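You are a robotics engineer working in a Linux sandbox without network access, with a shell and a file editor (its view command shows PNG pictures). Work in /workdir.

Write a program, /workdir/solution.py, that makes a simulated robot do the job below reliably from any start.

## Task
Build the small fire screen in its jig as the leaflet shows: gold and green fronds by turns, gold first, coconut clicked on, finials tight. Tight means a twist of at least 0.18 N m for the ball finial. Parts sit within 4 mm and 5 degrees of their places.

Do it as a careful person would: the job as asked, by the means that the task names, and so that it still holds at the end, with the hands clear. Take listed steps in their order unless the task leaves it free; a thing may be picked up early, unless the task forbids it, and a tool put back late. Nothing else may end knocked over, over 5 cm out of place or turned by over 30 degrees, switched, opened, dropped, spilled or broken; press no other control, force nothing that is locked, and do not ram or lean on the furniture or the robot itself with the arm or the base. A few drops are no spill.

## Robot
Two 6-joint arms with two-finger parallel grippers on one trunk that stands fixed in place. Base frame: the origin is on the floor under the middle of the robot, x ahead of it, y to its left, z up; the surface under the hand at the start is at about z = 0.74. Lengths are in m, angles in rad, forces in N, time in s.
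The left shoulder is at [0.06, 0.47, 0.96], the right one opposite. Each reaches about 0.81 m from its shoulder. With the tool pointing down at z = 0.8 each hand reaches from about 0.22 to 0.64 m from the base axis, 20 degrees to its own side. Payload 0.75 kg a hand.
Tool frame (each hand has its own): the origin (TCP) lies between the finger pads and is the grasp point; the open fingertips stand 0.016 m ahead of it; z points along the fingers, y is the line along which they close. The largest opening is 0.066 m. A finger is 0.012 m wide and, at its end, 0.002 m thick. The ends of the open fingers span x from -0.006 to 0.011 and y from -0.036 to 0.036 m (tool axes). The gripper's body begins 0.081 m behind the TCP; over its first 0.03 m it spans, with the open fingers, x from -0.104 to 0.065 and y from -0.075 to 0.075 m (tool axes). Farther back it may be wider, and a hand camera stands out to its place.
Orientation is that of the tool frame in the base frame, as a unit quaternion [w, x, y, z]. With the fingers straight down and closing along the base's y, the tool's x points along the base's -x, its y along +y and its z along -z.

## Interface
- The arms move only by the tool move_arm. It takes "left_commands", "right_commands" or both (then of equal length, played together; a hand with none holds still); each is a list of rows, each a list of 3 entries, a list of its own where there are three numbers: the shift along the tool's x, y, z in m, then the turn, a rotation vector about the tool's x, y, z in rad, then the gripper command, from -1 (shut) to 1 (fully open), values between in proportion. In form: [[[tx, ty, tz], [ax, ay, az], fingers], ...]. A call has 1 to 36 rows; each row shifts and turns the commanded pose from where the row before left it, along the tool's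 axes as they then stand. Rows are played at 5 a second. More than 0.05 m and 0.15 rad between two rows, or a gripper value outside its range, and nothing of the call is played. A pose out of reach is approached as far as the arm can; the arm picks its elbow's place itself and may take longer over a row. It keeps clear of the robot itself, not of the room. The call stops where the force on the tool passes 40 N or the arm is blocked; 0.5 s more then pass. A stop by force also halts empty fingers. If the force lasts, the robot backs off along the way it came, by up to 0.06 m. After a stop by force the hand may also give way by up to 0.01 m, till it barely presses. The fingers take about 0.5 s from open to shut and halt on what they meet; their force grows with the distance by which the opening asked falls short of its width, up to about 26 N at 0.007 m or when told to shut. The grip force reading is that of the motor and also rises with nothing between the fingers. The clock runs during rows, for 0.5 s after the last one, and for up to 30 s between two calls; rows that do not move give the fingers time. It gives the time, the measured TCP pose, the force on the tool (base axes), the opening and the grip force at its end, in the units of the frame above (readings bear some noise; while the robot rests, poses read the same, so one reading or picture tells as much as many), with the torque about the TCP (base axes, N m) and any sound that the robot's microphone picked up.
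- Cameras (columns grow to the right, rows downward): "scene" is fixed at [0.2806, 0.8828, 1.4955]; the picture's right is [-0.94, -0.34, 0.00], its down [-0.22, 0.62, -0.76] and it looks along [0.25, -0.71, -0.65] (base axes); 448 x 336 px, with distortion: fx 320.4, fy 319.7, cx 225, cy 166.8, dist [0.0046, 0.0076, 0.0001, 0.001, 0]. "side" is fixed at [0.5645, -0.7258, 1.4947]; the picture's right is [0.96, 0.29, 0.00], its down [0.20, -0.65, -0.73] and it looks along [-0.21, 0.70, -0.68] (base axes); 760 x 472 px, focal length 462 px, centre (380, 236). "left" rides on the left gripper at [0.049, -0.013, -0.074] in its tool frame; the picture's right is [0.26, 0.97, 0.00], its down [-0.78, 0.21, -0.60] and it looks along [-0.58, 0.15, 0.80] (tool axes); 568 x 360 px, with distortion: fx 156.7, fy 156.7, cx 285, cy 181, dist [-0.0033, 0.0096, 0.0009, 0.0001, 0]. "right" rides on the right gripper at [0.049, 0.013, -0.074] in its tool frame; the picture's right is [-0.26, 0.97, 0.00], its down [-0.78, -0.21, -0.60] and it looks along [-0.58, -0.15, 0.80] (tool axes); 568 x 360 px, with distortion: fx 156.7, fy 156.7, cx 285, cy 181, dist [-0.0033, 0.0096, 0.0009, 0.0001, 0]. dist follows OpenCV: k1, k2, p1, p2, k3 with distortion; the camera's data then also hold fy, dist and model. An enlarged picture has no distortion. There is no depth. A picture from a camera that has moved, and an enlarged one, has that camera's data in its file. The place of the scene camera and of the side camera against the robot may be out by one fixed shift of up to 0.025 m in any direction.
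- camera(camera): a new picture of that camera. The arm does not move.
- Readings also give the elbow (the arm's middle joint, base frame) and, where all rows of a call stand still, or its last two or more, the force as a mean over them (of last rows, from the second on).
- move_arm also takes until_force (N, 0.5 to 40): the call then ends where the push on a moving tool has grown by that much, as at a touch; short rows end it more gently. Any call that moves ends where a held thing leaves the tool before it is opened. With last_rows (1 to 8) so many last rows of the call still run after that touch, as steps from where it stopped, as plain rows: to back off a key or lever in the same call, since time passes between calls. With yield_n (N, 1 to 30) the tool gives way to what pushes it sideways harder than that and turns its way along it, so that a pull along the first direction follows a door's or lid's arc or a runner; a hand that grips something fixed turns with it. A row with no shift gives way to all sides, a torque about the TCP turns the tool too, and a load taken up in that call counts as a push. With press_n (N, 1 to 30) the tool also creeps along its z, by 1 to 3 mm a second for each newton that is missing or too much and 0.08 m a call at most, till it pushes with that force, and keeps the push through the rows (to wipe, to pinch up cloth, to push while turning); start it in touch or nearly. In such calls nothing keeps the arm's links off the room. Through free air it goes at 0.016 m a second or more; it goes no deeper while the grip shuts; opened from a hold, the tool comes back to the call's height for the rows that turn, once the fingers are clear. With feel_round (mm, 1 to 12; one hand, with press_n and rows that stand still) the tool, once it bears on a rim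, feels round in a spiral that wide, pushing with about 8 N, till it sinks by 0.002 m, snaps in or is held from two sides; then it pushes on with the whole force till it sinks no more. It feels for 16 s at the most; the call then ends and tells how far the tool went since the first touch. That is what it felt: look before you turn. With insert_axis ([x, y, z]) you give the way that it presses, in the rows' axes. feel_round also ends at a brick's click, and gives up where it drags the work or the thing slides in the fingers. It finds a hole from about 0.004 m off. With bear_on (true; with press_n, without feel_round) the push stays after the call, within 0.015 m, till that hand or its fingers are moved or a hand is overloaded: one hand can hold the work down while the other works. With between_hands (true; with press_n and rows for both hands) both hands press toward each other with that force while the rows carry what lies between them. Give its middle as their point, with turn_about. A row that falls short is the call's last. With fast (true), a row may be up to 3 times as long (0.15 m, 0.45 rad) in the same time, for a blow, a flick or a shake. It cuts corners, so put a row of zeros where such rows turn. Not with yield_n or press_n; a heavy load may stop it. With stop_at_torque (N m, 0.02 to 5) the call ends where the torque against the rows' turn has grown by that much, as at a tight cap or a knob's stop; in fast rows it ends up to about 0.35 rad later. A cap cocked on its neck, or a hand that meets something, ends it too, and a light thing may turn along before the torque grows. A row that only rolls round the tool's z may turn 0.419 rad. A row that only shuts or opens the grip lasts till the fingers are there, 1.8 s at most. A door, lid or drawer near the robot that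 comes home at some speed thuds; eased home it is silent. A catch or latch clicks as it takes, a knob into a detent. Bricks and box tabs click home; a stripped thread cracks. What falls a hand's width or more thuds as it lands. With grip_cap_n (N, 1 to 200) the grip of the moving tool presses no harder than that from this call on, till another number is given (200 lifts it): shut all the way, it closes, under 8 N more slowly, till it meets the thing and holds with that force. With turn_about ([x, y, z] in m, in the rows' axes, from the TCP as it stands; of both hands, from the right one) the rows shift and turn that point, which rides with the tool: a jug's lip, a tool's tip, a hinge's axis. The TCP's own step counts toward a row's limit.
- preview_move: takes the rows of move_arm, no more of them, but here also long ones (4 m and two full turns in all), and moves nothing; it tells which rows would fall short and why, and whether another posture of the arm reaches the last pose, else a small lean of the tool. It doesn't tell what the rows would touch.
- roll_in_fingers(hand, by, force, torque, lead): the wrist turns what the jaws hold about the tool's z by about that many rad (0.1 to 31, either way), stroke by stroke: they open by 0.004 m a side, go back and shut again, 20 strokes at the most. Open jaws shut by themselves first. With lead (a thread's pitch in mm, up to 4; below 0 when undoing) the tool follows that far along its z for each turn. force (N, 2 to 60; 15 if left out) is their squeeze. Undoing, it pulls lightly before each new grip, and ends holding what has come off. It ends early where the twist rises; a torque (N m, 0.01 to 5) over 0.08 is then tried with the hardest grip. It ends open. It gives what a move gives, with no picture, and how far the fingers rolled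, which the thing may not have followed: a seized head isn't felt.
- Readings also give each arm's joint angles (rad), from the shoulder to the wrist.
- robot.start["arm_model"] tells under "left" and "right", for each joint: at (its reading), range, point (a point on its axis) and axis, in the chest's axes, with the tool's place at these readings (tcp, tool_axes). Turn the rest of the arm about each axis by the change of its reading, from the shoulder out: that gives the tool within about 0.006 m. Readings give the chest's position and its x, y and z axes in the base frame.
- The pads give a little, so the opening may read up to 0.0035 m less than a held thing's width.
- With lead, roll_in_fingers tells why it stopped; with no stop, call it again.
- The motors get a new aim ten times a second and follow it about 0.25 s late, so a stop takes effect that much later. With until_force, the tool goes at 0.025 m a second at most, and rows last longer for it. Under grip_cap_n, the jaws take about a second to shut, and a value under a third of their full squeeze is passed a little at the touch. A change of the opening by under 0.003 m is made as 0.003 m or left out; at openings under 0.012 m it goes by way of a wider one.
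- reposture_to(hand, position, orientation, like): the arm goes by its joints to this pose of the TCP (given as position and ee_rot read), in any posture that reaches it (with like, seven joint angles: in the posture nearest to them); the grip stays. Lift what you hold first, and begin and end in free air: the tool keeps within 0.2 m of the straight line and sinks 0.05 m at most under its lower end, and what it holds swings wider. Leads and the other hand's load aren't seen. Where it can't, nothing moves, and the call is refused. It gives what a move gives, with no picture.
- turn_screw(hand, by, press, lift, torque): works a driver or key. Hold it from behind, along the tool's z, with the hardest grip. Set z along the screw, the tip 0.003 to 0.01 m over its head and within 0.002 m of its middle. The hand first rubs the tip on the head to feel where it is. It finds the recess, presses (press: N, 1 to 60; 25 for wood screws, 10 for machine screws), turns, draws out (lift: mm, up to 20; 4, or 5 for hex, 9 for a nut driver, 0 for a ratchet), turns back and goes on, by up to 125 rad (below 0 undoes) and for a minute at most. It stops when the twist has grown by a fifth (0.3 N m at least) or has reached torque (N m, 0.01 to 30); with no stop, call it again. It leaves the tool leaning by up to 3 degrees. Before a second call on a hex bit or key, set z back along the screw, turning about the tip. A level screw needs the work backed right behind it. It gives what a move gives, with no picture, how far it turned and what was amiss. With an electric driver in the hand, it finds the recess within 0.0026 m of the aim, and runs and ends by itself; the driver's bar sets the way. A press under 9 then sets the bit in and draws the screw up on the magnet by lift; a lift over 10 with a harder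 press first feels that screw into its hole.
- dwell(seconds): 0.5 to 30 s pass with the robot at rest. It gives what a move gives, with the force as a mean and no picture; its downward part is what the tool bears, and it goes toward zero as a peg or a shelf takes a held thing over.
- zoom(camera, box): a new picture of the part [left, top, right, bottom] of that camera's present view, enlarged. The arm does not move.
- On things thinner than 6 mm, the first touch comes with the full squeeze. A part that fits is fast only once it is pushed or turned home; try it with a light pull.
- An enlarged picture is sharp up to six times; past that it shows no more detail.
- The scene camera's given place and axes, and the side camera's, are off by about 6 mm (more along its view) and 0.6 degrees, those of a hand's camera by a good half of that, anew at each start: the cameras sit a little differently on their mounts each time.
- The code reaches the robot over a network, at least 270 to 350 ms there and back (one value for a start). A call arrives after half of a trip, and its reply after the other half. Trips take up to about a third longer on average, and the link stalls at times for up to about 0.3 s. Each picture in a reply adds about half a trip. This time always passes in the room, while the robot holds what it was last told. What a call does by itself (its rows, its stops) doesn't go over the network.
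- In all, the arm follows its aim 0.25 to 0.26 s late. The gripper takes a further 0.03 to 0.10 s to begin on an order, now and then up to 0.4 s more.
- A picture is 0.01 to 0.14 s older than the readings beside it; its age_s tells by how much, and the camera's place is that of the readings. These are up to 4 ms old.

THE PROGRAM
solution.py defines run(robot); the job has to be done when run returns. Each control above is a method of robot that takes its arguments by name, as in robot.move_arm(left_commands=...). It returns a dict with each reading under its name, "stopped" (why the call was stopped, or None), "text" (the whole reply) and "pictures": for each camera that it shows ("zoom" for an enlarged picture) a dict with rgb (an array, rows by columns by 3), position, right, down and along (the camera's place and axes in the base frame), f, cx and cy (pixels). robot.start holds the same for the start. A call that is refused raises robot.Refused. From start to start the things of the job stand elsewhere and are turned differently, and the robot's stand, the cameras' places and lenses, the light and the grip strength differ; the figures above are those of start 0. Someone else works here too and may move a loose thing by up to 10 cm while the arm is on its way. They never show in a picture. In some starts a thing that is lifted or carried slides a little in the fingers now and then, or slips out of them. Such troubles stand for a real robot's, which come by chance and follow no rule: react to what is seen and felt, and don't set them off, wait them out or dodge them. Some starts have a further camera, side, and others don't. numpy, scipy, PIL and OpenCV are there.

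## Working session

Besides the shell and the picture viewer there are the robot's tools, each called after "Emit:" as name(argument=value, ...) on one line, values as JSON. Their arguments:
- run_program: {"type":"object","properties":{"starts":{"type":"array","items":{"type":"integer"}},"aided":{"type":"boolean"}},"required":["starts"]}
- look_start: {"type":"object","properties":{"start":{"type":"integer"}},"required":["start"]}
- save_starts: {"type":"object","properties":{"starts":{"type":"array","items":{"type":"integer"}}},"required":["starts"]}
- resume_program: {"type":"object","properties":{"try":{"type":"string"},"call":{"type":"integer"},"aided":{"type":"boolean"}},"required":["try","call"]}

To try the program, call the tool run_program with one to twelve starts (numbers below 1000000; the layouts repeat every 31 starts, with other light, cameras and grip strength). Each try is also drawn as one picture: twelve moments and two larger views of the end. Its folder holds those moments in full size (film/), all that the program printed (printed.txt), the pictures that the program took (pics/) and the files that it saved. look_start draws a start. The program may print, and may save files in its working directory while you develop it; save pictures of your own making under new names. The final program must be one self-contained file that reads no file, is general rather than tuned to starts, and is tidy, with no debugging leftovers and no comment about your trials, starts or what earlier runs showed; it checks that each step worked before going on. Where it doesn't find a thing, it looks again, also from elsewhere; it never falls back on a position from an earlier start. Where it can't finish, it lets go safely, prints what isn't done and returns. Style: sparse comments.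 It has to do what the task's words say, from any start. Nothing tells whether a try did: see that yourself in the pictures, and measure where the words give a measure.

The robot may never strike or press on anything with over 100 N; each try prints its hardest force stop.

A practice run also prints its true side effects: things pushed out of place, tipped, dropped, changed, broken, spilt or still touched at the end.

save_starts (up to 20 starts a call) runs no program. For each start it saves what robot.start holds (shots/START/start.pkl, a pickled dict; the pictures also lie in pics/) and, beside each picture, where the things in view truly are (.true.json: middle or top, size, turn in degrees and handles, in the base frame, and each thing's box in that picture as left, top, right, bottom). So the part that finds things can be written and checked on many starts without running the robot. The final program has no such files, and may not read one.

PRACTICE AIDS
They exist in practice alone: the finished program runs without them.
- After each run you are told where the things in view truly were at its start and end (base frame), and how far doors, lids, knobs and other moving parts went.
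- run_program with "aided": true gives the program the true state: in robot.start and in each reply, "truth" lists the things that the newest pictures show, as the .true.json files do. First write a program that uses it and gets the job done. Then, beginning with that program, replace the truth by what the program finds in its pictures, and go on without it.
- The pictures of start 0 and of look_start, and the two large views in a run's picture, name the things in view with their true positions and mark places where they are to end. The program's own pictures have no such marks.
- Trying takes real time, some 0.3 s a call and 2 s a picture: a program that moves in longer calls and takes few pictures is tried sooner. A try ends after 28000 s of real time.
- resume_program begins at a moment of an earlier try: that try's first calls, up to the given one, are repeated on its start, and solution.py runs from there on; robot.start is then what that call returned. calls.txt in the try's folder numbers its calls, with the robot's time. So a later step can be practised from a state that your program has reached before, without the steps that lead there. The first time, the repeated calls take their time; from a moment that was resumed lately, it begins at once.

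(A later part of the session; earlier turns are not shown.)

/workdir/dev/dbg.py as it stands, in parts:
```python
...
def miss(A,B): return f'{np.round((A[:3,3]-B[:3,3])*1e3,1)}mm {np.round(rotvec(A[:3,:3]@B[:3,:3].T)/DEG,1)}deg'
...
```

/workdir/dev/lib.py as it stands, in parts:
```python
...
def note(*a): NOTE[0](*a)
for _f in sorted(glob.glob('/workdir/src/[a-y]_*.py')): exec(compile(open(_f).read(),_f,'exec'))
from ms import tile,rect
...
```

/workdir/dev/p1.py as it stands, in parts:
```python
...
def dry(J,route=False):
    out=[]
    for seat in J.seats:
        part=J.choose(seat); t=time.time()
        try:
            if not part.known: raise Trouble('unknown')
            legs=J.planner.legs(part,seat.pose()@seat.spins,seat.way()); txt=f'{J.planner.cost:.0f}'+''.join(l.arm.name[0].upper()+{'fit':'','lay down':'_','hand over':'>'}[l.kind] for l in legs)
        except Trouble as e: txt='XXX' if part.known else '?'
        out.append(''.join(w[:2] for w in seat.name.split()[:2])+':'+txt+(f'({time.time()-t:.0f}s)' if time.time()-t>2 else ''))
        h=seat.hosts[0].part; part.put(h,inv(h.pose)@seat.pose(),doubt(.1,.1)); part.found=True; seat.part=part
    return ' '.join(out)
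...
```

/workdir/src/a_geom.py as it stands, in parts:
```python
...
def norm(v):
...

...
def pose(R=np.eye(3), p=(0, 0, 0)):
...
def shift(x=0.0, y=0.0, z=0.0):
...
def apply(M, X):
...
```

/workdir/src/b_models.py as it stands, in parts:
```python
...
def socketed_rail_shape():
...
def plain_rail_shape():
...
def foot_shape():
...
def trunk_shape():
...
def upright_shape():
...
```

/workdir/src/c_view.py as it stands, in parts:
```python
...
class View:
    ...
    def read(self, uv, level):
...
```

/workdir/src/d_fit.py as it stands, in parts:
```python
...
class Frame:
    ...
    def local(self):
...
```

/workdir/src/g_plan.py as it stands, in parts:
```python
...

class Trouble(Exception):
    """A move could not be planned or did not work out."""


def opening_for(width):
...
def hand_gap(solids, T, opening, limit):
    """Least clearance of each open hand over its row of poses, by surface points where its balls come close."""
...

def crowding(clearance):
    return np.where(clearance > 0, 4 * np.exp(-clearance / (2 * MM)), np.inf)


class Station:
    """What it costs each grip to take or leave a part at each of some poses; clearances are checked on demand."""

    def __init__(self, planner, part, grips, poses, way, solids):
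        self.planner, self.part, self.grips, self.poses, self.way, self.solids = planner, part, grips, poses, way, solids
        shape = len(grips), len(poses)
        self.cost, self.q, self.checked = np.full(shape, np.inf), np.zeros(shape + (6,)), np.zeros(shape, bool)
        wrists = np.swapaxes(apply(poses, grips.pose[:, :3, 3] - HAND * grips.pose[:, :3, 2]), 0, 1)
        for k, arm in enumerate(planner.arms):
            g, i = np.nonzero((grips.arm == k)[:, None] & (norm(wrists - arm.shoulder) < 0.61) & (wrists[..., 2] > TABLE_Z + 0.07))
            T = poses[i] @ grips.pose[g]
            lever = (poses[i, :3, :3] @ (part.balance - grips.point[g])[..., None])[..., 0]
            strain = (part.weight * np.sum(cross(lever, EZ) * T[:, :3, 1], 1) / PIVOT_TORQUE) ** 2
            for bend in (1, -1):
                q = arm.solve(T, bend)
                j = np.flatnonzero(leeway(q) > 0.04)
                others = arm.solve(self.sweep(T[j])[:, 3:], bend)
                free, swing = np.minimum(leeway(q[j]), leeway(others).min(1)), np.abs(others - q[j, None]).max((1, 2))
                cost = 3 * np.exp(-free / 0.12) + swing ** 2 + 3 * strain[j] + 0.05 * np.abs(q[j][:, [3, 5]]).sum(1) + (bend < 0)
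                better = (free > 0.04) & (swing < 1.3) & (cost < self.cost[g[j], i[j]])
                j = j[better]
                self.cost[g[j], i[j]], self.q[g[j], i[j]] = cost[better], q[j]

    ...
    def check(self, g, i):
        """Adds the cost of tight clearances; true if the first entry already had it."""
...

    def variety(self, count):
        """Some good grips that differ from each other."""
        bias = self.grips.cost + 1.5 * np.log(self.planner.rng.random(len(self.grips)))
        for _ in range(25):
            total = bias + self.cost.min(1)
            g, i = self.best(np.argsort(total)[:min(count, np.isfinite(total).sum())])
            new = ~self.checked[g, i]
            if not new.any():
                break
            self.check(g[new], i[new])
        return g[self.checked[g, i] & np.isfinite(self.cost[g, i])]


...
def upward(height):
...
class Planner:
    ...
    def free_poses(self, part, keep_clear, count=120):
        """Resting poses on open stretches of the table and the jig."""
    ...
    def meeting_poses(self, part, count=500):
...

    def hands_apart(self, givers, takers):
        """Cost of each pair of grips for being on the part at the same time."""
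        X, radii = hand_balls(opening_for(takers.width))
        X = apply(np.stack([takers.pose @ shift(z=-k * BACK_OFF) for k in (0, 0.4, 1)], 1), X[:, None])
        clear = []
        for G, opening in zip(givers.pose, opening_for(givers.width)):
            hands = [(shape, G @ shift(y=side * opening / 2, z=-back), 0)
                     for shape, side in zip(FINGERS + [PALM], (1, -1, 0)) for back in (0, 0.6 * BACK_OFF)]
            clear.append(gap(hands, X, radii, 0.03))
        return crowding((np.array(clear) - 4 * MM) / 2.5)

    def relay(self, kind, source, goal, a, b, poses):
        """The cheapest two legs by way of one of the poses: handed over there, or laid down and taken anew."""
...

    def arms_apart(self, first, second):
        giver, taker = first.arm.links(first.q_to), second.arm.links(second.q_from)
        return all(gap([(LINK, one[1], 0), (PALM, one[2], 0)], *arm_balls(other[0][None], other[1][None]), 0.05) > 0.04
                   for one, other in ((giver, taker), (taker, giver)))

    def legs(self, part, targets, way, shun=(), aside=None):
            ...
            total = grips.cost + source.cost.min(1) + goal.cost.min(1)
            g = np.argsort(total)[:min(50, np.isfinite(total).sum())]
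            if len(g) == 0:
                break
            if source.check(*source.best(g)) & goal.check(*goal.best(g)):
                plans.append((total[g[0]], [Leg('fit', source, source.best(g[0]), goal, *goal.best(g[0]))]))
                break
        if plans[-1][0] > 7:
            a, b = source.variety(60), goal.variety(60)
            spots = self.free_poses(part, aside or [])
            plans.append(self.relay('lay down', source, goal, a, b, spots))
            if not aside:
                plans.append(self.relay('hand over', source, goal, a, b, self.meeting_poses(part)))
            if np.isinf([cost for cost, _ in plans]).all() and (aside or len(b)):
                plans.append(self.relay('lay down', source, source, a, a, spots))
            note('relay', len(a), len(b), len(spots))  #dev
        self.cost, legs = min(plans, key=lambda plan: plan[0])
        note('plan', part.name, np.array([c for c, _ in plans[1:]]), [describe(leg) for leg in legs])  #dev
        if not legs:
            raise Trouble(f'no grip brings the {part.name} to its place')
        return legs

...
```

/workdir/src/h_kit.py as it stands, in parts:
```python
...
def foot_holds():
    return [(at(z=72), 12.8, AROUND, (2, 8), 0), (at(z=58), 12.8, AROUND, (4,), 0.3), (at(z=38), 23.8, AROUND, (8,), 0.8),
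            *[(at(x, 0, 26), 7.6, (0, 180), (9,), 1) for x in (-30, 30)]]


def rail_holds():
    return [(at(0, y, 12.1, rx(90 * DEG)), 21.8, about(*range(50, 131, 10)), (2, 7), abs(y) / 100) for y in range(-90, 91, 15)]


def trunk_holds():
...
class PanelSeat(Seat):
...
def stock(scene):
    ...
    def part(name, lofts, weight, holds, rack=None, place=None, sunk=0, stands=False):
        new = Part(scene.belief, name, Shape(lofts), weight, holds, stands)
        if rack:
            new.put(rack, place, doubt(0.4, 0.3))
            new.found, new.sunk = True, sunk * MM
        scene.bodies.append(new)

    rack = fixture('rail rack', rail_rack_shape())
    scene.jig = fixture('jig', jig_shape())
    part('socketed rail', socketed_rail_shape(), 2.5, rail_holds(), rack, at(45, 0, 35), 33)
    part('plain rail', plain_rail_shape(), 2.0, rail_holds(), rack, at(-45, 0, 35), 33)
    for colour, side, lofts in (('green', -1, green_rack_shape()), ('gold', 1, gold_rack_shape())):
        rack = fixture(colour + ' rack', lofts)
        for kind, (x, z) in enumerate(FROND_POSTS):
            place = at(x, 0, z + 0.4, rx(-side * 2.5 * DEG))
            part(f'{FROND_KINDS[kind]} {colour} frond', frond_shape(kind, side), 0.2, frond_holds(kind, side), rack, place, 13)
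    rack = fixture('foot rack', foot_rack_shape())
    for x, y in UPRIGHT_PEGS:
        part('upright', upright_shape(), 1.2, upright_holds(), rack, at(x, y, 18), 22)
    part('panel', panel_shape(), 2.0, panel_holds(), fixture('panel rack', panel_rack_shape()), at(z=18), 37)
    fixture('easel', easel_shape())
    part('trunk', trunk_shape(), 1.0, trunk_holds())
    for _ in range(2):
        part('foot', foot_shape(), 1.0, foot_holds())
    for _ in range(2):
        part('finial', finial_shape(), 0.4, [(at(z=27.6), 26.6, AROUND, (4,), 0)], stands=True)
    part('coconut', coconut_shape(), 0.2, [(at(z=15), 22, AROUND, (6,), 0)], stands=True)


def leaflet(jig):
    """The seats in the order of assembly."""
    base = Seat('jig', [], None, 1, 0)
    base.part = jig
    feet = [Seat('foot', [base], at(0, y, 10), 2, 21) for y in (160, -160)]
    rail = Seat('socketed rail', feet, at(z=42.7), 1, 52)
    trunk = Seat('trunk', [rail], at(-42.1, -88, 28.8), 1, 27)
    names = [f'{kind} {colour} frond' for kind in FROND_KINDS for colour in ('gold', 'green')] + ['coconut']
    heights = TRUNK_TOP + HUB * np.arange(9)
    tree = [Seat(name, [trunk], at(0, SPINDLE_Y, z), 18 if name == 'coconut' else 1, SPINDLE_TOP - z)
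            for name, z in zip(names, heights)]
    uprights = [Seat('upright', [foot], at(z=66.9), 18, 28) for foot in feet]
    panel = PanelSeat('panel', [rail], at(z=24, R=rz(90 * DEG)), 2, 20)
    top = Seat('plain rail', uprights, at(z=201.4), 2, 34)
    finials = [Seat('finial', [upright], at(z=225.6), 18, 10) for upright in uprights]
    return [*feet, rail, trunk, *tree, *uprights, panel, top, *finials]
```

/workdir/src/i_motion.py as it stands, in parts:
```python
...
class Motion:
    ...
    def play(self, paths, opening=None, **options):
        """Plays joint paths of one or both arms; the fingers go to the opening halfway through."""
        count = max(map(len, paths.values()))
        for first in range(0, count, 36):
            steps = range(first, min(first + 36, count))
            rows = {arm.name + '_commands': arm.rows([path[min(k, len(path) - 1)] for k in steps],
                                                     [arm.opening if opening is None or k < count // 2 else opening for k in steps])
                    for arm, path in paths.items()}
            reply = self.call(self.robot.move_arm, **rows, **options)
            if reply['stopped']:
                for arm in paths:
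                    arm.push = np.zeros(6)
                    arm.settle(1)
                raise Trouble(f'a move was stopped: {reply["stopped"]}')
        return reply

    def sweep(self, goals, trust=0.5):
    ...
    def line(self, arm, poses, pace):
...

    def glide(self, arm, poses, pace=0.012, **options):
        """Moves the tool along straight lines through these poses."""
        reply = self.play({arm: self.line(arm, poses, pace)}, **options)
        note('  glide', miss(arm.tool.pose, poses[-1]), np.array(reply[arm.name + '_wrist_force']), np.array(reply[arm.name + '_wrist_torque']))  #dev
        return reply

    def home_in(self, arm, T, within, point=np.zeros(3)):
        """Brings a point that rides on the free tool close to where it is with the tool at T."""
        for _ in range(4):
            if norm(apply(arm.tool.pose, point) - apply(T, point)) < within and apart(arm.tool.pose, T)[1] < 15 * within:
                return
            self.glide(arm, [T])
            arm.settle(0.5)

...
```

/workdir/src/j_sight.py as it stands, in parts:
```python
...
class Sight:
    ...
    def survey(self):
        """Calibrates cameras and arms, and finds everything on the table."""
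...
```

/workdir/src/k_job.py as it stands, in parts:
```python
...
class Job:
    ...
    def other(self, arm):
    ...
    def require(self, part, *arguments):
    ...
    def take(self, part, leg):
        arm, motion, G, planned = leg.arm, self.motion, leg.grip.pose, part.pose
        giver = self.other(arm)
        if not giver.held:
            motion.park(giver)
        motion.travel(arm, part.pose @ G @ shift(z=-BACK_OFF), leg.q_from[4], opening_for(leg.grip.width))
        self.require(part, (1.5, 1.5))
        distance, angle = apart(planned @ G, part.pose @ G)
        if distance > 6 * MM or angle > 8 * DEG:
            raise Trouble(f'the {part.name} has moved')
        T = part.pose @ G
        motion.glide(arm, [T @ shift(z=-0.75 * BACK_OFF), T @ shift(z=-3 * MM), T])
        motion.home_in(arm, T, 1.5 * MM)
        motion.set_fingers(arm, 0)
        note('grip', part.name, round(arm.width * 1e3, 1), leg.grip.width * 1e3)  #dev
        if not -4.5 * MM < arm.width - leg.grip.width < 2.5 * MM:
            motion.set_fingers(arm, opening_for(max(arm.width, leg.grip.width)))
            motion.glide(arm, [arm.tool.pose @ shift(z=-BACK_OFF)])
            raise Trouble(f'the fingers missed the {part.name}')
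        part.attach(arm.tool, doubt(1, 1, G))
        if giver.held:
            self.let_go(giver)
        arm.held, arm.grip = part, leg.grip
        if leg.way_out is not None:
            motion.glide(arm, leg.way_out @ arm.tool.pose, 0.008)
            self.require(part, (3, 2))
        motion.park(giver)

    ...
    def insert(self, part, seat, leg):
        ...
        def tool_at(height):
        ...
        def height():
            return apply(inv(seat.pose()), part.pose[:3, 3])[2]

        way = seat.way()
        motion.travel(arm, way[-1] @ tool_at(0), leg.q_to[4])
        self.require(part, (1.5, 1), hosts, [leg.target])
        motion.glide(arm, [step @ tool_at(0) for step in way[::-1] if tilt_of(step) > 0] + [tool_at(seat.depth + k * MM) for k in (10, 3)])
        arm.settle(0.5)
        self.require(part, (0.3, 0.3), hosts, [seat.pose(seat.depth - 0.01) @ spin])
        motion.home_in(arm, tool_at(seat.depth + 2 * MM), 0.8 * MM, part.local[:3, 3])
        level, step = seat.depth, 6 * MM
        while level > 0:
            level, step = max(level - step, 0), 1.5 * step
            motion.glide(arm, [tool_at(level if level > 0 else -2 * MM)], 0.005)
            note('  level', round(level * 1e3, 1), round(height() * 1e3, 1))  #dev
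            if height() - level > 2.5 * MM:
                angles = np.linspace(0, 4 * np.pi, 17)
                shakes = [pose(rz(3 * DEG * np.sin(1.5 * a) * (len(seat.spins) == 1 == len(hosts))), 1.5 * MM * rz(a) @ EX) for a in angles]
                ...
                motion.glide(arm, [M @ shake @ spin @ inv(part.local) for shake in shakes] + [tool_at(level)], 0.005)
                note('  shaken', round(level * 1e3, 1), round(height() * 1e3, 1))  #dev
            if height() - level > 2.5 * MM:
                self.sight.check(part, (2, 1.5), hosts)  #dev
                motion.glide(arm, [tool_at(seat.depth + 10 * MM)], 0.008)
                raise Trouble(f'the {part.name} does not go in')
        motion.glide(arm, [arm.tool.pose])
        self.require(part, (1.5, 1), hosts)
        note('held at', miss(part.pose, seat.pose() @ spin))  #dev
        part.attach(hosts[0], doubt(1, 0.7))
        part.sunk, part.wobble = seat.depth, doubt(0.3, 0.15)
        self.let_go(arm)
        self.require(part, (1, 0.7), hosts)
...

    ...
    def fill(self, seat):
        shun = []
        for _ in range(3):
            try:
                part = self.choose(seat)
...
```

```bash
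cd /workdir/src; cat > /workdir/dev/ed.py <<'E'
def sub(f,*pairs):
    f='/workdir/src/'+f+'.py' if '/' not in f else f; s=open(f).read()
    for a,b in zip(pairs[::2],pairs[1::2]):
        if isinstance(a,tuple):
            i=s.index(a[0]); j=s.index(a[1],i+1) if a[1] else len(s); s=s[:i]+b+s[j:]
        else:
            assert a in s,('missing',a); s=s.replace(a,b)
    open(f,'w').write(s)
E
PYTHONPATH=../dev python - <<'E'
from ed import sub
sub('g_plan',
"class Trouble(","HAND_HULL = np.concatenate([PALM.corners[ConvexHull(PALM.corners).vertices], FINGERS[0].corners[:4]])\n\n\nclass Trouble(",
"]) * MM\n\n\nHAND_HULL","]) * MM\nHAND_HULL",
"def crowding(",'''def above_table(poses, G):
    """For each grasp and each pose of its part, whether the hand stays off the table."""
    return np.all([(G[:, :3] @ (*X, 1)) @ poses[:, 2, :3].T + poses[:, 2, 3] > TABLE_Z for X in HAND_HULL], 0)


def crowding(''',
("        wrists = np.swap","            T = poses[i]"),'''        wrists = np.swapaxes(apply(poses, grips.pose[:, :3, 3] - HAND * grips.pose[:, :3, 2]), 0, 1)
        above = above_table(poses, grips.pose)
        for k, arm in enumerate(planner.arms):
            g, i = np.nonzero((grips.arm == k)[:, None] & (norm(wrists - arm.shoulder) < 0.61) & above)
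''',
"def variety(self, count):","def variety(self, count, able):",
'''"""Some good grips that differ from each other."""
        bias = self.grips.cost + 1.5''','''"""Some good grips that differ from each other."""
        bias = np.where(able, self.grips.cost, np.inf) + 1.5''',
("    def hands_apart(","    def arms_apart("),'''    def relay(self, kind, source, goal, poses):
        """The cheapest two legs by way of one of the poses: handed over there, or laid down and taken anew."""
        grips, able = source.grips, above_table(poses[:60], source.grips.pose).any(1)
        a, b = source.variety(50, able), goal.variety(100, able)
        if min(len(a), len(b)) == 0:
            return np.inf, []
        middle = Station(self, source.part, grips[np.concatenate([a, b])], poses, upward(0.025), source.solids)
        pair = (grips.cost + source.cost.min(1))[a, None] + (grips.cost + goal.cost.min(1))[b]
        between, doubtful = inv(grips.pose[a])[:, None] @ grips.pose[b], np.full(pair.shape, kind == 'hand over')
        if kind == 'hand over':
            axis, girth = np.outer([0.005, -0.04, -0.09], EZ), np.array([0.007, 0.024, 0.04])
            room = (norm(apply(between, axis)[..., None, :] - axis) / (girth + girth[:, None])).min((-1, -2))
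            pair += np.where((room > 1) & (grips.arm[a, None] != grips.arm[b]), 6 / room ** 3, np.inf)
        for _ in range(30):
            total = (pair[..., None] + middle.cost[:len(a), None] + middle.cost[len(a):]).reshape(-1, len(poses))
            best = np.argsort(total.min(1))[:40]
            i, (g, h) = total[best].argmin(1), np.unravel_index(best, pair.shape)
            if np.isinf(total[best[0], i[0]]):
                break
            settled = middle.check(g, i) & middle.check(h + len(a), i) & ~doubtful[g[0], h[0]]
            for width in set(grips.width[a[g[doubtful[g, h]]]]):
                j = doubtful[g, h] & (grips.width[a[g]] == width)
                pair[g[j], h[j]] += hands_apart(width, between[g[j], h[j]], grips.width[b[h[j]]])
            doubtful[g, h] = False
            if settled:
                first = Leg(kind, source, source.best(a[g[0]]), middle, g[0], i[0])
                second = Leg('fit', middle, (h[0] + len(a), i[0]), goal, *goal.best(b[h[0]]))
                if kind != 'hand over' or self.arms_apart(first, second):
                    return total[best[0], i[0]] + 2, [first, second]
                middle.cost[:, i[0]] += 1
        return np.inf, []

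''',
"class Station:",'''def hands_apart(width, takers, widths):
    """Cost of hands at these poses in the frame of another, which holds something of this width and then backs off."""
    giver = [(shape, shift(y=side * opening / 2, z=-back * BACK_OFF), 0) for shape, side in zip(FINGERS + [PALM], (1, -1, 0))
             for opening, back in ((width, 0), (opening_for(width), 0), (opening_for(width), 0.7))]
    T = np.stack([takers @ shift(z=-k * BACK_OFF) for k in (0, 0.4, 1)], 1)
    return crowding((hand_gap(giver, T, opening_for(widths), 0.016) - 3 * MM) / 2)


class Station:''',
("            a, b = source.variety(60)","        self.cost, legs"),'''            spots = self.free_poses(part, aside or [])
            plans.append(self.relay('lay down', source, goal, spots))
            if not aside:
                plans.append(self.relay('hand over', source, goal, self.meeting_poses(part)))
            if np.isinf([cost for cost, _ in plans]).all() and (aside or np.isfinite(goal.cost).any()):
                plans.append(self.relay('lay down', source, source, spots))
''')
sub('h_kit',
("    return [(at(z=72)","\n\n\ndef rail_holds"),'''    return [(at(z=70), 12.8, AROUND, (2, 10), 0), (at(z=83), 12.8, AROUND, (2, 10), 0.4), (at(z=38), 23.8, AROUND, (8,), 0.5),
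            *[(at(x, 0, 26), 7.6, (0, 180), (9,), 1) for x in (-30, 30)]]''',
"socketed_rail_shape(), 2.5","socketed_rail_shape(), 3.8","plain_rail_shape(), 2.0","plain_rail_shape(), 3.2","foot_shape(), 1.0","foot_shape(), 2.4",
"trunk_shape(), 1.0","trunk_shape(), 1.8","upright_shape(), 1.2","upright_shape(), 2.0","at(0, y, 10), 2, 21","at(0, y, 8.6), 2, 22")
sub('i_motion',
("    def glide(","    def home_in"),'''    def glide(self, arm, poses, pace=0.012, push=0.0, **options):
        """Moves the tool along straight lines through these poses, pushing upward by so many newtons."""
        path = self.line(arm, poses, pace)
        arm.push[5] = push
        reply = self.play({arm: path}, **options)
        arm.push[5] = 0
        note('  glide', push, miss(arm.tool.pose, poses[-1]), np.array(reply[arm.name + '_wrist_force']), np.array(reply[arm.name + '_wrist_torque']))  #dev
        return reply

''',
"                raise Trouble(f'a move was stopped: {reply[\"stopped\"]}')\n","                raise Trouble(f'a move was stopped: {reply[\"stopped\"]}')\n        track(paths, reply)  #dev\n",
"for _ in range(4):\n            if norm(apply(arm.tool","for _ in range(3):\n            if norm(apply(arm.tool")
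sub('k_job',
"motion.glide(arm, leg.way_out @ arm.tool.pose, 0.008)","motion.glide(arm, leg.way_out @ arm.tool.pose, 0.008, push=2 * (part.sunk > 0))",
"        if leg.way_out is not None:\n","        if not handed:\n",
"        giver = self.other(arm)\n        if not giver.held:","        giver = self.other(arm)\n        handed = giver.held is part\n        if not handed:",
"        if giver.held:\n            self.let_go","        if handed:\n            self.let_go",
"        motion.home_in(arm, T, 1.5 * MM)","        motion.home_in(arm, T, 1.8 * MM)",
("        motion.home_in(arm, tool_at(seat.depth + 2","        note('held at'"),'''        motion.home_in(arm, tool_at(seat.depth + 3 * MM), 1.8 * MM, part.local[:3, 3])
        keyed, stalls = len(seat.spins) == len(hosts) == 1, 0
        shakes = [pose(rz(3 * DEG * np.sin(1.5 * a) * keyed), 1.5 * MM * rz(a) @ EX) for a in np.linspace(0, 4 * np.pi, 13)]
        while stalls < 3:
            before = height()
            sunk = max(seat.depth - before, 0)
            level = max(min(before, seat.depth) - 5 * MM - 0.5 * sunk, 0)
            if stalls:
                M = seat.pose(before - MM)
                motion.glide(arm, [M @ shake @ spin @ inv(part.local) for shake in shakes + [np.eye(4)]], 0.005, push=-2 - 3 * stalls)
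            else:
                motion.glide(arm, [tool_at(level)], 0.005, push=-3 * (sunk > 2 * MM))
            note('  level', stalls, round(level * 1e3, 1), round(height() * 1e3, 1))  #dev
            stalls = stalls + 1 if before - height() < min(3 * MM, 0.5 * before) else 0
            if height() < 0.7 * MM or stalls > 1:
                motion.glide(arm, [tool_at(height())])
                self.require(part, (1.5, 1), hosts)
                if height() < 1.5 * MM:
                    break
        else:
            motion.glide(arm, [tool_at(seat.depth + 10 * MM)], 0.005, push=3)
            raise Trouble(f'the {part.name} does not go in')
''')
E
cat >> ../dev/dbg.py <<'E'
def track(paths,reply):
    import inspect
    with open('track.pkl','ab') as f:
        for a,p in paths.items(): pickle.dump(dict(arm=a.name,want=p[-1],q=a.q,sense=a.sense,push=a.push.copy(),held=a.held and a.held.name,F=reply[a.name+'_wrist_force'],T=reply[a.name+'_wrist_torque'],by=[sys._getframe(k).f_code.co_name for k in(2,3)],n=len(p),cmd=a.commanded),f)
E
cd ../dev; sed -i "s/out.append(''.join/(len(txt)>2 or txt[0]>'5') and out.append(''.join/; s/>2 else ''))/>5 else ''))/" p1.py; (python p1.py 31 32 33 34 35 36 & python p1.py 37 38 39 40 41 42; wait)
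```

```text
37 [0.54 0.12] fo:13R_R fo:6R tr:7L>R co:? up:5R>L 15
38 [0.54 0.16] fo:8R>L tr:7L>R argr:8R>L co:6R_L(11s) up:5R>L 28
39 [0.54 0.11] fo:34R_R tr:XXX argr:9R>L co:5R_R(12s) up:5R>L 28
40 [0.54 0.22] fo:8R>L tr:XXX drgr:8R_R argr:8R>L co:? up:5R>L 18
41 [0.58 0.11] fo:7R>L fo:XXX tr:XXX argr:9R>L rigo:XXX co:? up:5R>L pa:28L plra:9L_L(9s) 25
42 [0.54 0.11] fo:7R>L tr:7L>R argr:9R>L co:13R_L(11s) up:5R>L 30
31 [0.54 0.12] fo:8R>L tr:9L>R argr:8R>L co:5R_R(13s) up:5R>L 29
32 [0.59 0.02] fo:7R>L sora:21R>L tr:7L>R argo:10L>R rigo:9L>R upgo:9L>R co:XXX(9s) up:5R>L pa:XXX plra:31R>L(11s) fi:4R_R 44
33 [0.54 0.01] fo:13R>L tr:8L>R upgo:13L>R up:5R>L pa:18L(6s) plra:10L_L(12s) fi:4R_R 38
34 [0.53 0.1 ] fo:8R>L tr:6L>R co:? up:5R>L 15
35 [0.59 0.05] fo:8R>L tr:XXX drgr:8R_R argr:8R>L rigo:7L rigr:6R upgo:10L>R co:? up:5R>L pa:60L plra:10L_L(9s) 26
36 [0.54 0.11] fo:7R>L tr:XXX upgo:7L co:? up:5R>L 14
```

```bash
cd /workdir/dev; cat > cfg.py <<'E'
def go(J,r,ck):
    if not J.scene.jig.found: J.sight.survey(); ck('survey')
    for seat in J.seats[:13] if r.num in(42,38) else J.seats[:3]+J.seats[13:17]:
        if not seat.part: J.fill(seat); ck(seat.name)
E
cat > ../lg <<'E'
#!/bin/bash
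# lg run [from-pattern] [n] : compact log
grep -v "] find\|] register\|survey {" /workdir/runs/$1/log.txt | grep -A${3:-40} -m1 -- "${2:-=====}" | sed -E "s/^\[([0-9]+) [0-9]+s c[0-9]+\]/\1/; s/'(.)(cene|ight|eft|ide)',? ?/\1/g; s/ f:[0-9.\/]+//g; s/ +/ /g; s/\[ /[/g; s/ \]/]/g; s/mm//; s/deg//" | cut -c1-${4:-150}
E
cat > ../st <<'E'
#!/bin/bash
# st prefix : one line per run
for d in /workdir/runs/$1*; do echo "${d##*start}: $(grep -c ===== $d/log.txt) $(tail -1 $d/log.txt | cut -c1-110) | $(grep -E 'TROUBLE|REFUSED' $d/log.txt | sed -E 's/^\[([0-9]+) [0-9]+s c[0-9]+\] TROUBLE/\1/; s/ the / /g' | cut -c1-60 | head -${2:-6} | tr '\n' ';')"; done
E
chmod +x ../lg ../st
```

```text
(no output)
```

Emit:
run_program(starts=[42,38,34,31])

```text
start 42: the program ran to its end; ended at 310 s after 239 calls; force stops 0; side effects: fs bottom is still touched; picture: runs/009_start42/film.png
truly, at the start (base frame, m): socketed copper rail middle [0.379, 0.119, 0.796], turned -89.0 degrees; plain copper rail middle [0.31, 0.118, 0.782], turned -89.0 degrees; arched foot middle [0.434, -0.324, 0.805], turned 75.0 degrees; copper upright middle [0.544, -0.315, 0.875], turned -94.0 degrees; arched foot middle [0.38, -0.452, 0.787], turned -77.0 degrees; copper upright middle [0.591, -0.373, 0.875], turned -94.0 degrees; brass mesh panel middle [0.447, 0.601, 0.859], turned -14.0 degrees; palm trunk middle [0.332, 0.456, 0.768], turned -88.0 degrees; drooping gold frond middle [0.58, 0.38, 0.813], turned -87.0 degrees; arching gold frond middle [0.514, 0.401, 0.799], turned -87.0 degrees; rising gold frond middle [0.443, 0.4, 0.794], turned -87.0 degrees; upright gold frond middle [0.379, 0.378, 0.816], turned -87.0 degrees; drooping green frond middle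 [0.608, -0.161, 0.813], turned -91.0 degrees; arching green frond middle [0.542, -0.183, 0.799], turned -92.0 degrees; rising green frond middle [0.471, -0.185, 0.794], turned -92.0 degrees; upright green frond middle [0.407, -0.165, 0.816], turned -92.0 degrees
truly, at the end (base frame, m): socketed copper rail middle [0.513, 0.113, 0.843], turned -90.0 degrees; plain copper rail middle [0.31, 0.118, 0.782], turned -89.0 degrees; arched foot middle [0.534, 0.272, 0.798], turned -90.0 degrees; copper upright middle [0.544, -0.315, 0.875], turned -94.0 degrees; arched foot middle [0.534, -0.048, 0.798], turned 90.0 degrees; copper upright middle [0.591, -0.373, 0.875], turned -94.0 degrees; brass mesh panel middle [0.447, 0.601, 0.859], turned -14.0 degrees; palm trunk middle [0.332, 0.456, 0.768], turned -88.0 degrees; drooping gold frond middle [0.58, 0.38, 0.813], turned -87.0 degrees; arching gold frond middle [0.514, 0.401, 0.799], turned -87.0 degrees; rising gold frond middle [0.443, 0.4, 0.794], turned -87.0 degrees; upright gold frond middle [0.379, 0.378, 0.816], turned -87.0 degrees; drooping green frond middle [0.608, -0.161, 0.813], turned -91.0 degrees; arching green frond middle [0.542, -0.183, 0.799], turned -92.0 degrees; rising green frond middle [0.471, -0.185, 0.794], turned -92.0 degrees; upright green frond middle [0.407, -0.165, 0.816], turned -92.0 degrees

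start 38: the program ran to its end; ended at 484 s after 323 calls; force stops 0; side effects: fs gold0 is still touched; picture: runs/009_start38/film.png
truly, at the start (base frame, m): socketed copper rail middle [0.389, 0.16, 0.796], turned -90.0 degrees; plain copper rail middle [0.32, 0.16, 0.782], turned -90.0 degrees; arched foot middle [0.48, -0.379, 0.796], turned 113.0 degrees; copper upright middle [0.59, -0.269, 0.875], turned -84.0 degrees; arched foot middle [0.578, -0.371, 0.796], turned 4.0 degrees; copper upright middle [0.645, -0.319, 0.875], turned -84.0 degrees; brass mesh panel middle [0.446, 0.6, 0.859], turned -6.0 degrees; palm trunk middle [0.46, 0.236, 0.764], turned 167.0 degrees; drooping gold frond middle [0.615, 0.411, 0.813], turned -90.0 degrees; arching gold frond middle [0.55, 0.435, 0.799], turned -90.0 degrees; rising gold frond middle [0.479, 0.439, 0.794], turned -90.0 degrees; upright gold frond middle [0.414, 0.421, 0.816], turned -90.0 degrees; drooping green frond middle [0.61, -0.109, 0.813], turned -86.0 degrees; arching green frond middle [0.547, -0.138, 0.799], turned -86.0 degrees; rising green frond middle [0.476, -0.147, 0.794], turned -86.0 degrees; upright green frond middle [0.41, -0.133, 0.816], turned -86.0 degrees
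truly, at the end (base frame, m): socketed copper rail middle [0.514, 0.16, 0.814], turned -90.0 degrees; plain copper rail middle [0.32, 0.16, 0.782], turned -90.0 degrees; arched foot middle [0.535, 0.0, 0.797], turned -90.0 degrees; copper upright middle [0.59, -0.269, 0.875], turned -84.0 degrees; arched foot middle [0.535, 0.32, 0.797], turned 90.0 degrees; copper upright middle [0.645, -0.319, 0.875], turned -84.0 degrees; brass mesh panel middle [0.446, 0.6, 0.859], turned -6.0 degrees; palm trunk middle [0.493, 0.087, 0.894], turned -90.0 degrees; drooping gold frond middle [0.492, 0.13, 0.973], turned -90.0 degrees; arching gold frond middle [0.55, 0.435, 0.799], turned -90.0 degrees; rising gold frond middle [0.478, 0.439, 0.794], turned -90.0 degrees; upright gold frond middle [0.414, 0.421, 0.816], turned -90.0 degrees; drooping green frond middle [0.61, -0.109, 0.813], turned -86.0 degrees; arching green frond middle [0.547, -0.138, 0.799], turned -86.0 degrees; rising green frond middle [0.476, -0.147, 0.794], turned -86.0 degrees; upright green frond middle [0.41, -0.133, 0.816], turned -86.0 degrees

start 34: the program ran to its end; ended at 321 s after 241 calls; force stops 0; side effects: fs bottom is still touched; picture: runs/009_start34/film.png
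truly, at the start (base frame, m): socketed copper rail middle [0.374, 0.106, 0.796], turned -91.0 degrees; plain copper rail middle [0.305, 0.107, 0.782], turned -91.0 degrees; arched foot middle [0.436, -0.377, 0.805], turned -69.0 degrees; copper upright middle [0.562, -0.328, 0.875], turned -69.0 degrees; arched foot middle [0.521, -0.454, 0.796], turned 146.0 degrees; copper upright middle [0.628, -0.361, 0.875], turned -69.0 degrees; brass mesh panel middle [0.444, 0.559, 0.859], turned 9.0 degrees; palm trunk middle [0.462, 0.12, 0.76], turned -168.0 degrees; drooping gold frond middle [0.598, 0.369, 0.813], turned -90.0 degrees; arching gold frond middle [0.533, 0.393, 0.799], turned -90.0 degrees; rising gold frond middle [0.462, 0.397, 0.794], turned -90.0 degrees; upright gold frond middle [0.397, 0.379, 0.816], turned -90.0 degrees; drooping green frond middle [0.599, -0.156, 0.813], turned -90.0 degrees; arching green frond middle [0.534, -0.18, 0.799], turned -90.0 degrees; rising green frond middle [0.463, -0.183, 0.794], turned -90.0 degrees; upright green frond middle [0.398, -0.165, 0.816], turned -90.0 degrees
truly, at the end (base frame, m): socketed copper rail middle [0.51, 0.113, 0.837], turned -90.0 degrees; plain copper rail middle [0.305, 0.107, 0.782], turned -91.0 degrees; arched foot middle [0.533, 0.272, 0.8], turned 90.0 degrees; copper upright middle [0.562, -0.328, 0.875], turned -69.0 degrees; arched foot middle [0.533, -0.048, 0.8], turned -90.0 degrees; copper upright middle [0.628, -0.361, 0.875], turned -69.0 degrees; brass mesh panel middle [0.444, 0.559, 0.859], turned 9.0 degrees; palm trunk middle [0.462, 0.12, 0.76], turned -168.0 degrees; drooping gold frond middle [0.598, 0.369, 0.813], turned -90.0 degrees; arching gold frond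 middle [0.533, 0.393, 0.799], turned -90.0 degrees; rising gold frond middle [0.462, 0.397, 0.794], turned -90.0 degrees; upright gold frond middle [0.397, 0.379, 0.816], turned -90.0 degrees; drooping green frond middle [0.599, -0.156, 0.813], turned -90.0 degrees; arching green frond middle [0.534, -0.18, 0.799], turned -90.0 degrees; rising green frond middle [0.463, -0.183, 0.794], turned -90.0 degrees; upright green frond middle [0.398, -0.165, 0.816], turned -90.0 degrees

start 31: the program ran to its end; ended at 312 s after 238 calls; force stops 0; side effects: fs bottom is still touched; picture: runs/009_start31/film.png
truly, at the start (base frame, m): socketed copper rail middle [0.369, 0.1, 0.796], turned -90.0 degrees; plain copper rail middle [0.3, 0.1, 0.782], turned -90.0 degrees; arched foot middle [0.414, -0.329, 0.805], turned -94.0 degrees; copper upright middle [0.548, -0.339, 0.875], turned -94.0 degrees; arched foot middle [0.45, -0.419, 0.796], turned 96.0 degrees; copper upright middle [0.594, -0.397, 0.875], turned -94.0 degrees; brass mesh panel middle [0.543, 0.59, 0.859], turned 0.0 degrees; palm trunk middle [0.489, 0.145, 0.76], turned -179.0 degrees; drooping gold frond middle [0.572, 0.363, 0.813], turned -92.0 degrees; arching gold frond middle [0.508, 0.389, 0.799], turned -92.0 degrees; rising gold frond middle [0.437, 0.395, 0.794], turned -92.0 degrees; upright gold frond middle [0.372, 0.379, 0.816], turned -92.0 degrees; drooping green frond middle [0.647, -0.175, 0.813], turned -94.0 degrees; arching green frond middle [0.581, -0.194, 0.799], turned -94.0 degrees; rising green frond middle [0.509, -0.193, 0.794], turned -94.0 degrees; upright green frond middle [0.446, -0.171, 0.816], turned -94.0 degrees
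truly, at the end (base frame, m): socketed copper rail middle [0.514, 0.109, 0.878], turned -90.0 degrees; plain copper rail middle [0.3, 0.1, 0.782], turned -90.0 degrees; arched foot middle [0.535, 0.27, 0.797], turned 90.0 degrees; copper upright middle [0.548, -0.339, 0.875], turned -94.0 degrees; arched foot middle [0.535, -0.05, 0.797], turned -90.0 degrees; copper upright middle [0.594, -0.397, 0.875], turned -94.0 degrees; brass mesh panel middle [0.543, 0.59, 0.859], turned 0.0 degrees; palm trunk middle [0.489, 0.145, 0.76], turned -179.0 degrees; drooping gold frond middle [0.572, 0.363, 0.813], turned -92.0 degrees; arching gold frond middle [0.508, 0.389, 0.799], turned -92.0 degrees; rising gold frond middle [0.437, 0.395, 0.794], turned -92.0 degrees; upright gold frond middle [0.372, 0.379, 0.816], turned -92.0 degrees; drooping green frond middle [0.647, -0.175, 0.813], turned -94.0 degrees; arching green frond middle [0.581, -0.194, 0.799], turned -94.0 degrees; rising green frond middle [0.509, -0.193, 0.794], turned -94.0 degrees; upright green frond middle [0.446, -0.171, 0.816], turned -94.0 degrees
```

```bash
cd /workdir; ./st 009
```

```text
31: 3  | 51 no grip brings foot to its place;51 no grip brings foot to its place;178 socketed rail does not go in;209 socketed rail does not go in;238 socketed rail does not go in;
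34: 3  | 182 socketed rail does not go in;210 socketed rail does not go in;241 a move was stopped: stopped in row 14 (left hand): arm w;
38: 5  | 199 right arm cannot follow a straight line;265 drooping gold frond does not go in;294 drooping gold frond does not go in;323 drooping gold frond does not go in;
42: 3  | 179 socketed rail does not go in;207 socketed rail does not go in;239 socketed rail does not go in;
```

```bash
cd /workdir; ./lg 009_start42 "plan socketed" 34 | tail -26; echo; ./lg 009_start38 "plan socketed" 34 | grep -v look| tail -20; echo; ./lg 009_start38 "plan drooping" 30
```

```text
153 look socketed rail [srls] [0.4 -0.5 -0.3] [0.1 -0.2 -0.1] socketed :0.95/5019 foot:0.92/904 jig:0.93/4866 foot:0.94/1314
154 glide 0.0 [-0.5 0.5 -2.4] [0.3 0.5 0.1] [0.4 -0.8 -1.9] [0.06 0.07 -0.01]
158 look socketed rail [srls] [0.2 -0.1 -0.4] [-0. -0.3 -0.] socketed :0.95/5367 foot:0.89/650 jig:0.92/3790 foot:0.89/850
159 glide 0.0 [0.4 -0.1 -2.] [-0.2 -0.1 0.1] [7. -5.4 -4.6] [0.07 0.02 -0.02]
160 glide 0.0 [0.5 -0.3 3.] [-0. -0. -0.2] [0.1 -0.1 -7.] [-0.06 -0.11 -0.02]
161 glide 0.0 [-0.6 -0.7 0.6] [0.1 -0.1 0.2] [3.9 -1.6 -2.7] [0.1 0.11 0.]
162 glide 0 [-0.5 1.5 -3.] [0.3 0.3 -0.1] [-2.1 2. -3.3] [0.06 -0.08 -0.06]
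162 level 0 47.0 44.0
163 glide -3 [-0.5 0.4 -1.3] [0. 0.2 -0.1] [1.4 -1. -1.5] [0.09 0.04 0.03]
163 level 0 35.1 33.8
164 glide -3 [-0.8 -0.2 -2.2] [0. 0.2 0.] [1.9 -0.2 -1.7] [0.09 0.05 0.01]
164 level 0 19.6 17.5
165 glide -3 [-0.2 -0.5 1.1] [-0.1 0. -0.] [-0.9 0.9 6.7] [0.19 0.02 0.07]
165 level 0 0.0 1.1
166 glide -3 [0. -0.6 1.1] [-0.1 -0.1 -0.1] [-1.9 0.5 7.1] [0.08 -0.03 -0.01]
166 level 0 0.0 1.1
167 glide -5 [-0.1 -0.1 1.] [0. 0.1 -0.3] [6.3 -4.3 -0.1] [0.17 0.06 0.01]
167 level 1 0.0 1.2
168 glide 0.0 [-0. -0.2 0.] [-0.1 -0.1 -0.3] [7. -5. -4.8] [0.15 0.09 0.01]
172 look socketed rail [srls] [-0.3 0.1 0.5] [0.3 0.2 0.2] socketed :0.95/5479 foot:0.93/628 jig:0.91/5308 foot:0.96/1025
173 glide -8 [-0.2 -0. 0.9] [-0.1 0.2 -0.] [3.9 -2.7 1.2] [-0.08 0.05 0.01]
173 level 2 0.0 1.8
174 glide 0.0 [-0.2 -0.1 0.2] [0. 0.1 -0.] [1.8 -2.2 -5.5] [-0.14 -0.1 -0.01]
178 look socketed rail [srls] [0.1 0.1 0.1] [0.2 -0.1 0.1] socketed :0.95/5428 foot:0.95/614 jig:0.94/5247 foot:0.93/1024
179 glide 3 [-0.4 3.5 -27.9] [1.3 2. 0.3] [11.1 -7.9 -11.] [-0.22 -0.22 -0.03]
179 TROUBLE the socketed rail does not go in

151 glide 0 [-0.6 -0.4 0.5] [-0.1 -0.1 -0.1] [0.3 -0.7 -1.6] [0.11 0.09 0.04]
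151 level 0 47.0 47.5
152 glide -3 [-0.6 0.3 0.1] [0.1 0. -0.1] [0. 0.5 -1.6] [0.07 0.06 0.]
152 level 0 40.3 40.4
153 glide -3 [-0.8 0.2 -1.] [0.1 0.3 -0.] [-0.2 1.2 -1.4] [-0.01 0.01 -0.06]
153 level 0 29.6 28.6
154 glide -3 [-0.7 -0.5 -0.6] [-0.1 0.1 -0.1] [0.4 -0.5 -2.3] [0.05 0.08 0.06]
154 level 0 11.9 11.3
155 glide -3 [-0.3 -0.7 1.8] [-0.1 -0. -0.1] [-2.6 0.6 4.5] [0.16 0.01 0.09]
155 level 0 0.0 1.8
156 glide -3 [-0.1 -0.8 1.9] [0. 0.1 -0.1] [-8.4 4.1 0.4] [-0.2 -0.16 -0.01]
156 level 0 0.0 1.9
157 glide -5 [-0.2 -0.8 1.4] [-0. 0.1 -0.1] [4.5 -2.3 -1.7] [0.12 -0.01 0.05]
157 level 1 0.0 2.3
158 glide 0.0 [-0.3 -0.7 0.2] [-0. 0. -0.1] [5.9 -5.2 -5.9] [0.1 0.07 0.04]
162 glide -8 [-0.5 -0.1 0.5] [-0.1 -0. 0.1] [1.6 -1.1 2.2] [0.17 0.22 0.11]
162 level 2 0.0 1.6
163 glide 0.0 [-0.6 0. -0.2] [-0.1 -0. 0.1] [-4.8 2. 0.4] [0.25 0.18 0.12]
166 held at [-0.5 0.4 1.4] [0.1 0.4 0.2]
168 glide 0.0 [1.6 -0.2 2.4] [-0.3 -0.3 -0.] [5.2 -2.8 -1.] [-0.03 -0.11 -0.01]

228 plan drooping gold frond [1.43] ['fit left at [0, 0, 4] tilt 35>35 lee 0.57 0.60 q4 0.9 0.7']
231 travel right 4 21 [1. 0.3 -1.7] [-0.1 0.3 0.6] [0.11 -0.95 2.33 0.49 1.19 -0.83]
232 travel left 2 17 [-2.2 -2.7 -1.9] [-0.3 0.2 -0.1] [0.09 0.56 1.4 -0.66 1. 1.4]
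235 look drooping gold frond [sls] [-0.7 -0.3 -0.2] [-0.2 -0.4 -1.1] drooping :0.84/1566 gold rack:0.93/2413
236 glide 0.0 [-0.1 -0.2 -0.1] [-0. -0.3 -0.2] [-4. 0.1 0.6] [-0.02 0.06 -0.08]
237 grip drooping gold frond 19.6 20.800000000000004
238 glide 2 [1. -0.3 2.] [-0.3 -0.3 0.2] [0.5 -0.5 -2.1] [-0.06 -0.08 0.06]
240 look drooping gold frond [sl] [0.1 0.1 0.] [1.8 0.7 0.7] drooping :0.80/1428 gold rack:0.91/1632 easel:0.76/742
241 travel left 4 22 [-0.9 -0.2 -0.6] [-0.2 0.1 -0.3] [-0.6 0.34 1.35 -0.36 0.89 0.58]
244 look drooping gold frond [sls] [0.6 0.3 -0.6] [-0.3 -0.4 0.4] drooping :0.84/1770 trunk:0.82/1304 socketed :0.87/2866 foot:0.85/201 jig:0.91/2682
245 glide 0.0 [-0.2 -0.6 -0.4] [-0.2 -0.1 0.1] [0. 0.1 1.3] [0.01 0.12 -0.04]
248 look drooping gold frond [sls] [-0. 0.1 0.2] [0.2 0.1 0.1] drooping :0.79/1749 trunk:0.81/1172 socketed :0.88/2456 foot:0.85/196 jig:0.92/2439
249 glide 0 [0.3 0.5 -0.7] [0.1 0.1 0.1] [-0.1 0.3 0.8] [0.1 0.05 -0.07]
249 level 0 67.6 66.9
250 glide -3 [-0.8 1. -1.5] [0.4 0.1 0.1] [0.7 -0.1 0.9] [0.08 0.03 -0.04]
250 level 0 59.0 57.6
251 glide -3 [-0.8 0.4 -1.8] [0.3 0.2 -0.4] [-0.2 -1. 0.6] [0.05 0.05 -0.03]
251 level 0 45.1 43.3
252 glide -3 [-1.2 0.6 -2.1] [0.2 0.3 -0.4] [0.4 -0.3 1.9] [0.11 0.05 -0.07]
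252 level 0 23.7 21.6
253 glide -3 [1.3 -0.8 3.4] [-0.5 -0.1 0.1] [0.2 1. 9.9] [0.05 0.18 -0.06]
253 level 0 0.0 3.4
254 glide -3 [1.1 -0.7 3.3] [-0.5 -0.1 0.2] [-0.8 1.7 9.3] [0.04 0.16 -0.07]
254 level 0 0.0 3.3
255 glide -5 [0.7 1.1 0.5] [0.1 -0.2 -0.3] [3.9 -2.6 2.8] [0.02 0.13 -0.04]
255 level 1 0.0 2.9
256 glide 0.0 [0.6 1. 0.2] [0.1 -0.3 -0.3] [-2. 1.3 -0.6] [-0.03 -0.07 0.04]
259 look drooping gold frond [sls] [-0.2 -0.5 0.1] [-0.2 -0. -0.1] drooping :0.87/1567 trunk:0.88/883 socketed :0.91/2929 foot:0.50/24 jig:0.94/2748
260 glide -8 [0.6 0.7 0.4] [0.1 0. -0.3] [1.8 -0.5 5.4] [0.04 0.1 -0.07]
260 level 2 0.0 2.1
261 glide 0.0 [-0.1 0.6 0.3] [0. -0.3 -0.2] [3.5 -2.1 0.3] [0.1 0.05 -0.03]
```

```bash
cd /workdir; rm -f v/*; cp runs/009_start38/look_0264*.jpg v/a.jpg; ./lg 009_start38 "seated socketed" 70 | grep -v "glide\|travel" | head -26 | cut -c1-120;  ./lg 009_start38 "^.264" 3
```

```text
172 seated socketed rail [-0.3 0. 1.1] [-0.1 1. -0.1]
173 ===== socketed rail call 173
173 plan trunk [inf 6.37] ['hand over left at [0, 8, 40] tilt 13>45 lee 0.45 0.81 q4 1.2 1.1', 'fit right at [0, 27, 80]
177 look trunk [rls] [-1.6 1. 0.2] [-2.7 -5.4 0.5] trunk:0.89/2054 jig:0.93/3694 rail rack:0.97/2472
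180 grip trunk 20.8 21.2
184 look trunk [rls] [1.3 -1.2 10.8] [-17.8 -2.5 3.3] trunk:0.55/1746 rail rack:0.98/1837 jig:0.90/3061
190 look trunk [srls] [-4.5 1.1 6.1] [6.7 -2.3 3.7] trunk:0.91/2921 rail rack:0.96/365 jig:0.44/79
192 grip trunk 19.2 19.400000000000002
199 look trunk [rls] [1.4 4.7 -2.1] [1.5 1.5 5.4] trunk:0.91/2120 socketed :0.95/3249 foot:0.77/192 jig:0.92/1945
199 TROUBLE the right arm cannot follow a straight line
199 plan trunk [2.21] ['fit right at [-1, 25, 81] tilt 50>53 lee 0.29 0.20 q4 0.5 -0.4']
206 look trunk [srls] [-0.2 0.7 -0.7] [0. 0.2 0.] trunk:0.88/2425 socketed :0.90/4308 foot:0.88/368 jig:0.92/2807
211 look trunk [srls] [-1.3 -2.5 0.8] [-1.9 0.8 -0.1] trunk:0.91/2456 socketed :0.92/3824 foot:0.89/400 jig:0.93/2741
215 level 0 17.9 11.3
216 level 0 0.0 0.1
221 look trunk [srls] [-0.4 -1.3 0.2] [-0.6 0.6 -0.3] trunk:0.89/2255 socketed :0.91/4401 foot:0.81/535 jig:0.91/3378
221 held at [-0.1 -0.9 0.1] [-0.3 -0.2 -0.4]
227 look trunk [srls] [-0.7 0.5 -0.5] [-0.7 -0.8 -0.1] trunk:0.89/2371 socketed :0.90/4802 foot:0.89/524 jig:0.87/3493
227 seated trunk [-0.6 -0.5 -0.3] [-1. -0.8 -0.5]
228 ===== trunk call 228
228 plan drooping gold frond [1.43] ['fit left at [0, 0, 4] tilt 35>35 lee 0.57 0.60 q4 0.9 0.7']
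235 look drooping gold frond [sls] [-0.7 -0.3 -0.2] [-0.2 -0.4 -1.1] drooping :0.84/1566 gold rack:0.93/2413
237 grip drooping gold frond 19.6 20.800000000000004
240 look drooping gold frond [sl] [0.1 0.1 0.] [1.8 0.7 0.7] drooping :0.80/1428 gold rack:0.91/1632 easel:0.76/742
244 look drooping gold frond [sls] [0.6 0.3 -0.6] [-0.3 -0.4 0.4] drooping :0.84/1770 trunk:0.82/1304 socketed :0.87/286
248 look drooping gold frond [sls] [-0. 0.1 0.2] [0.2 0.1 0.1] drooping :0.79/1749 trunk:0.81/1172 socketed :0.88/2456 f
264 look drooping gold frond [sls] [-0.1 0.1 -0.2] [0.1 0.1 -0.2] drooping :0.91/1522 trunk:0.86/876 socketed :0.92/2954 foot:0.67/18 jig:0.94/2723
265 glide 3 [1.1 1. 3.6] [-0.3 -0.7 -0.1] [-0.2 -0.6 -2.6] [-0.12 -0.05 0.02]
265 TROUBLE the drooping gold frond does not go in
265 plan drooping gold frond [0.55] ['fit left at [1, -1, 4] tilt 36>36 lee 0.56 0.60 q4 0.9 0.7']
```

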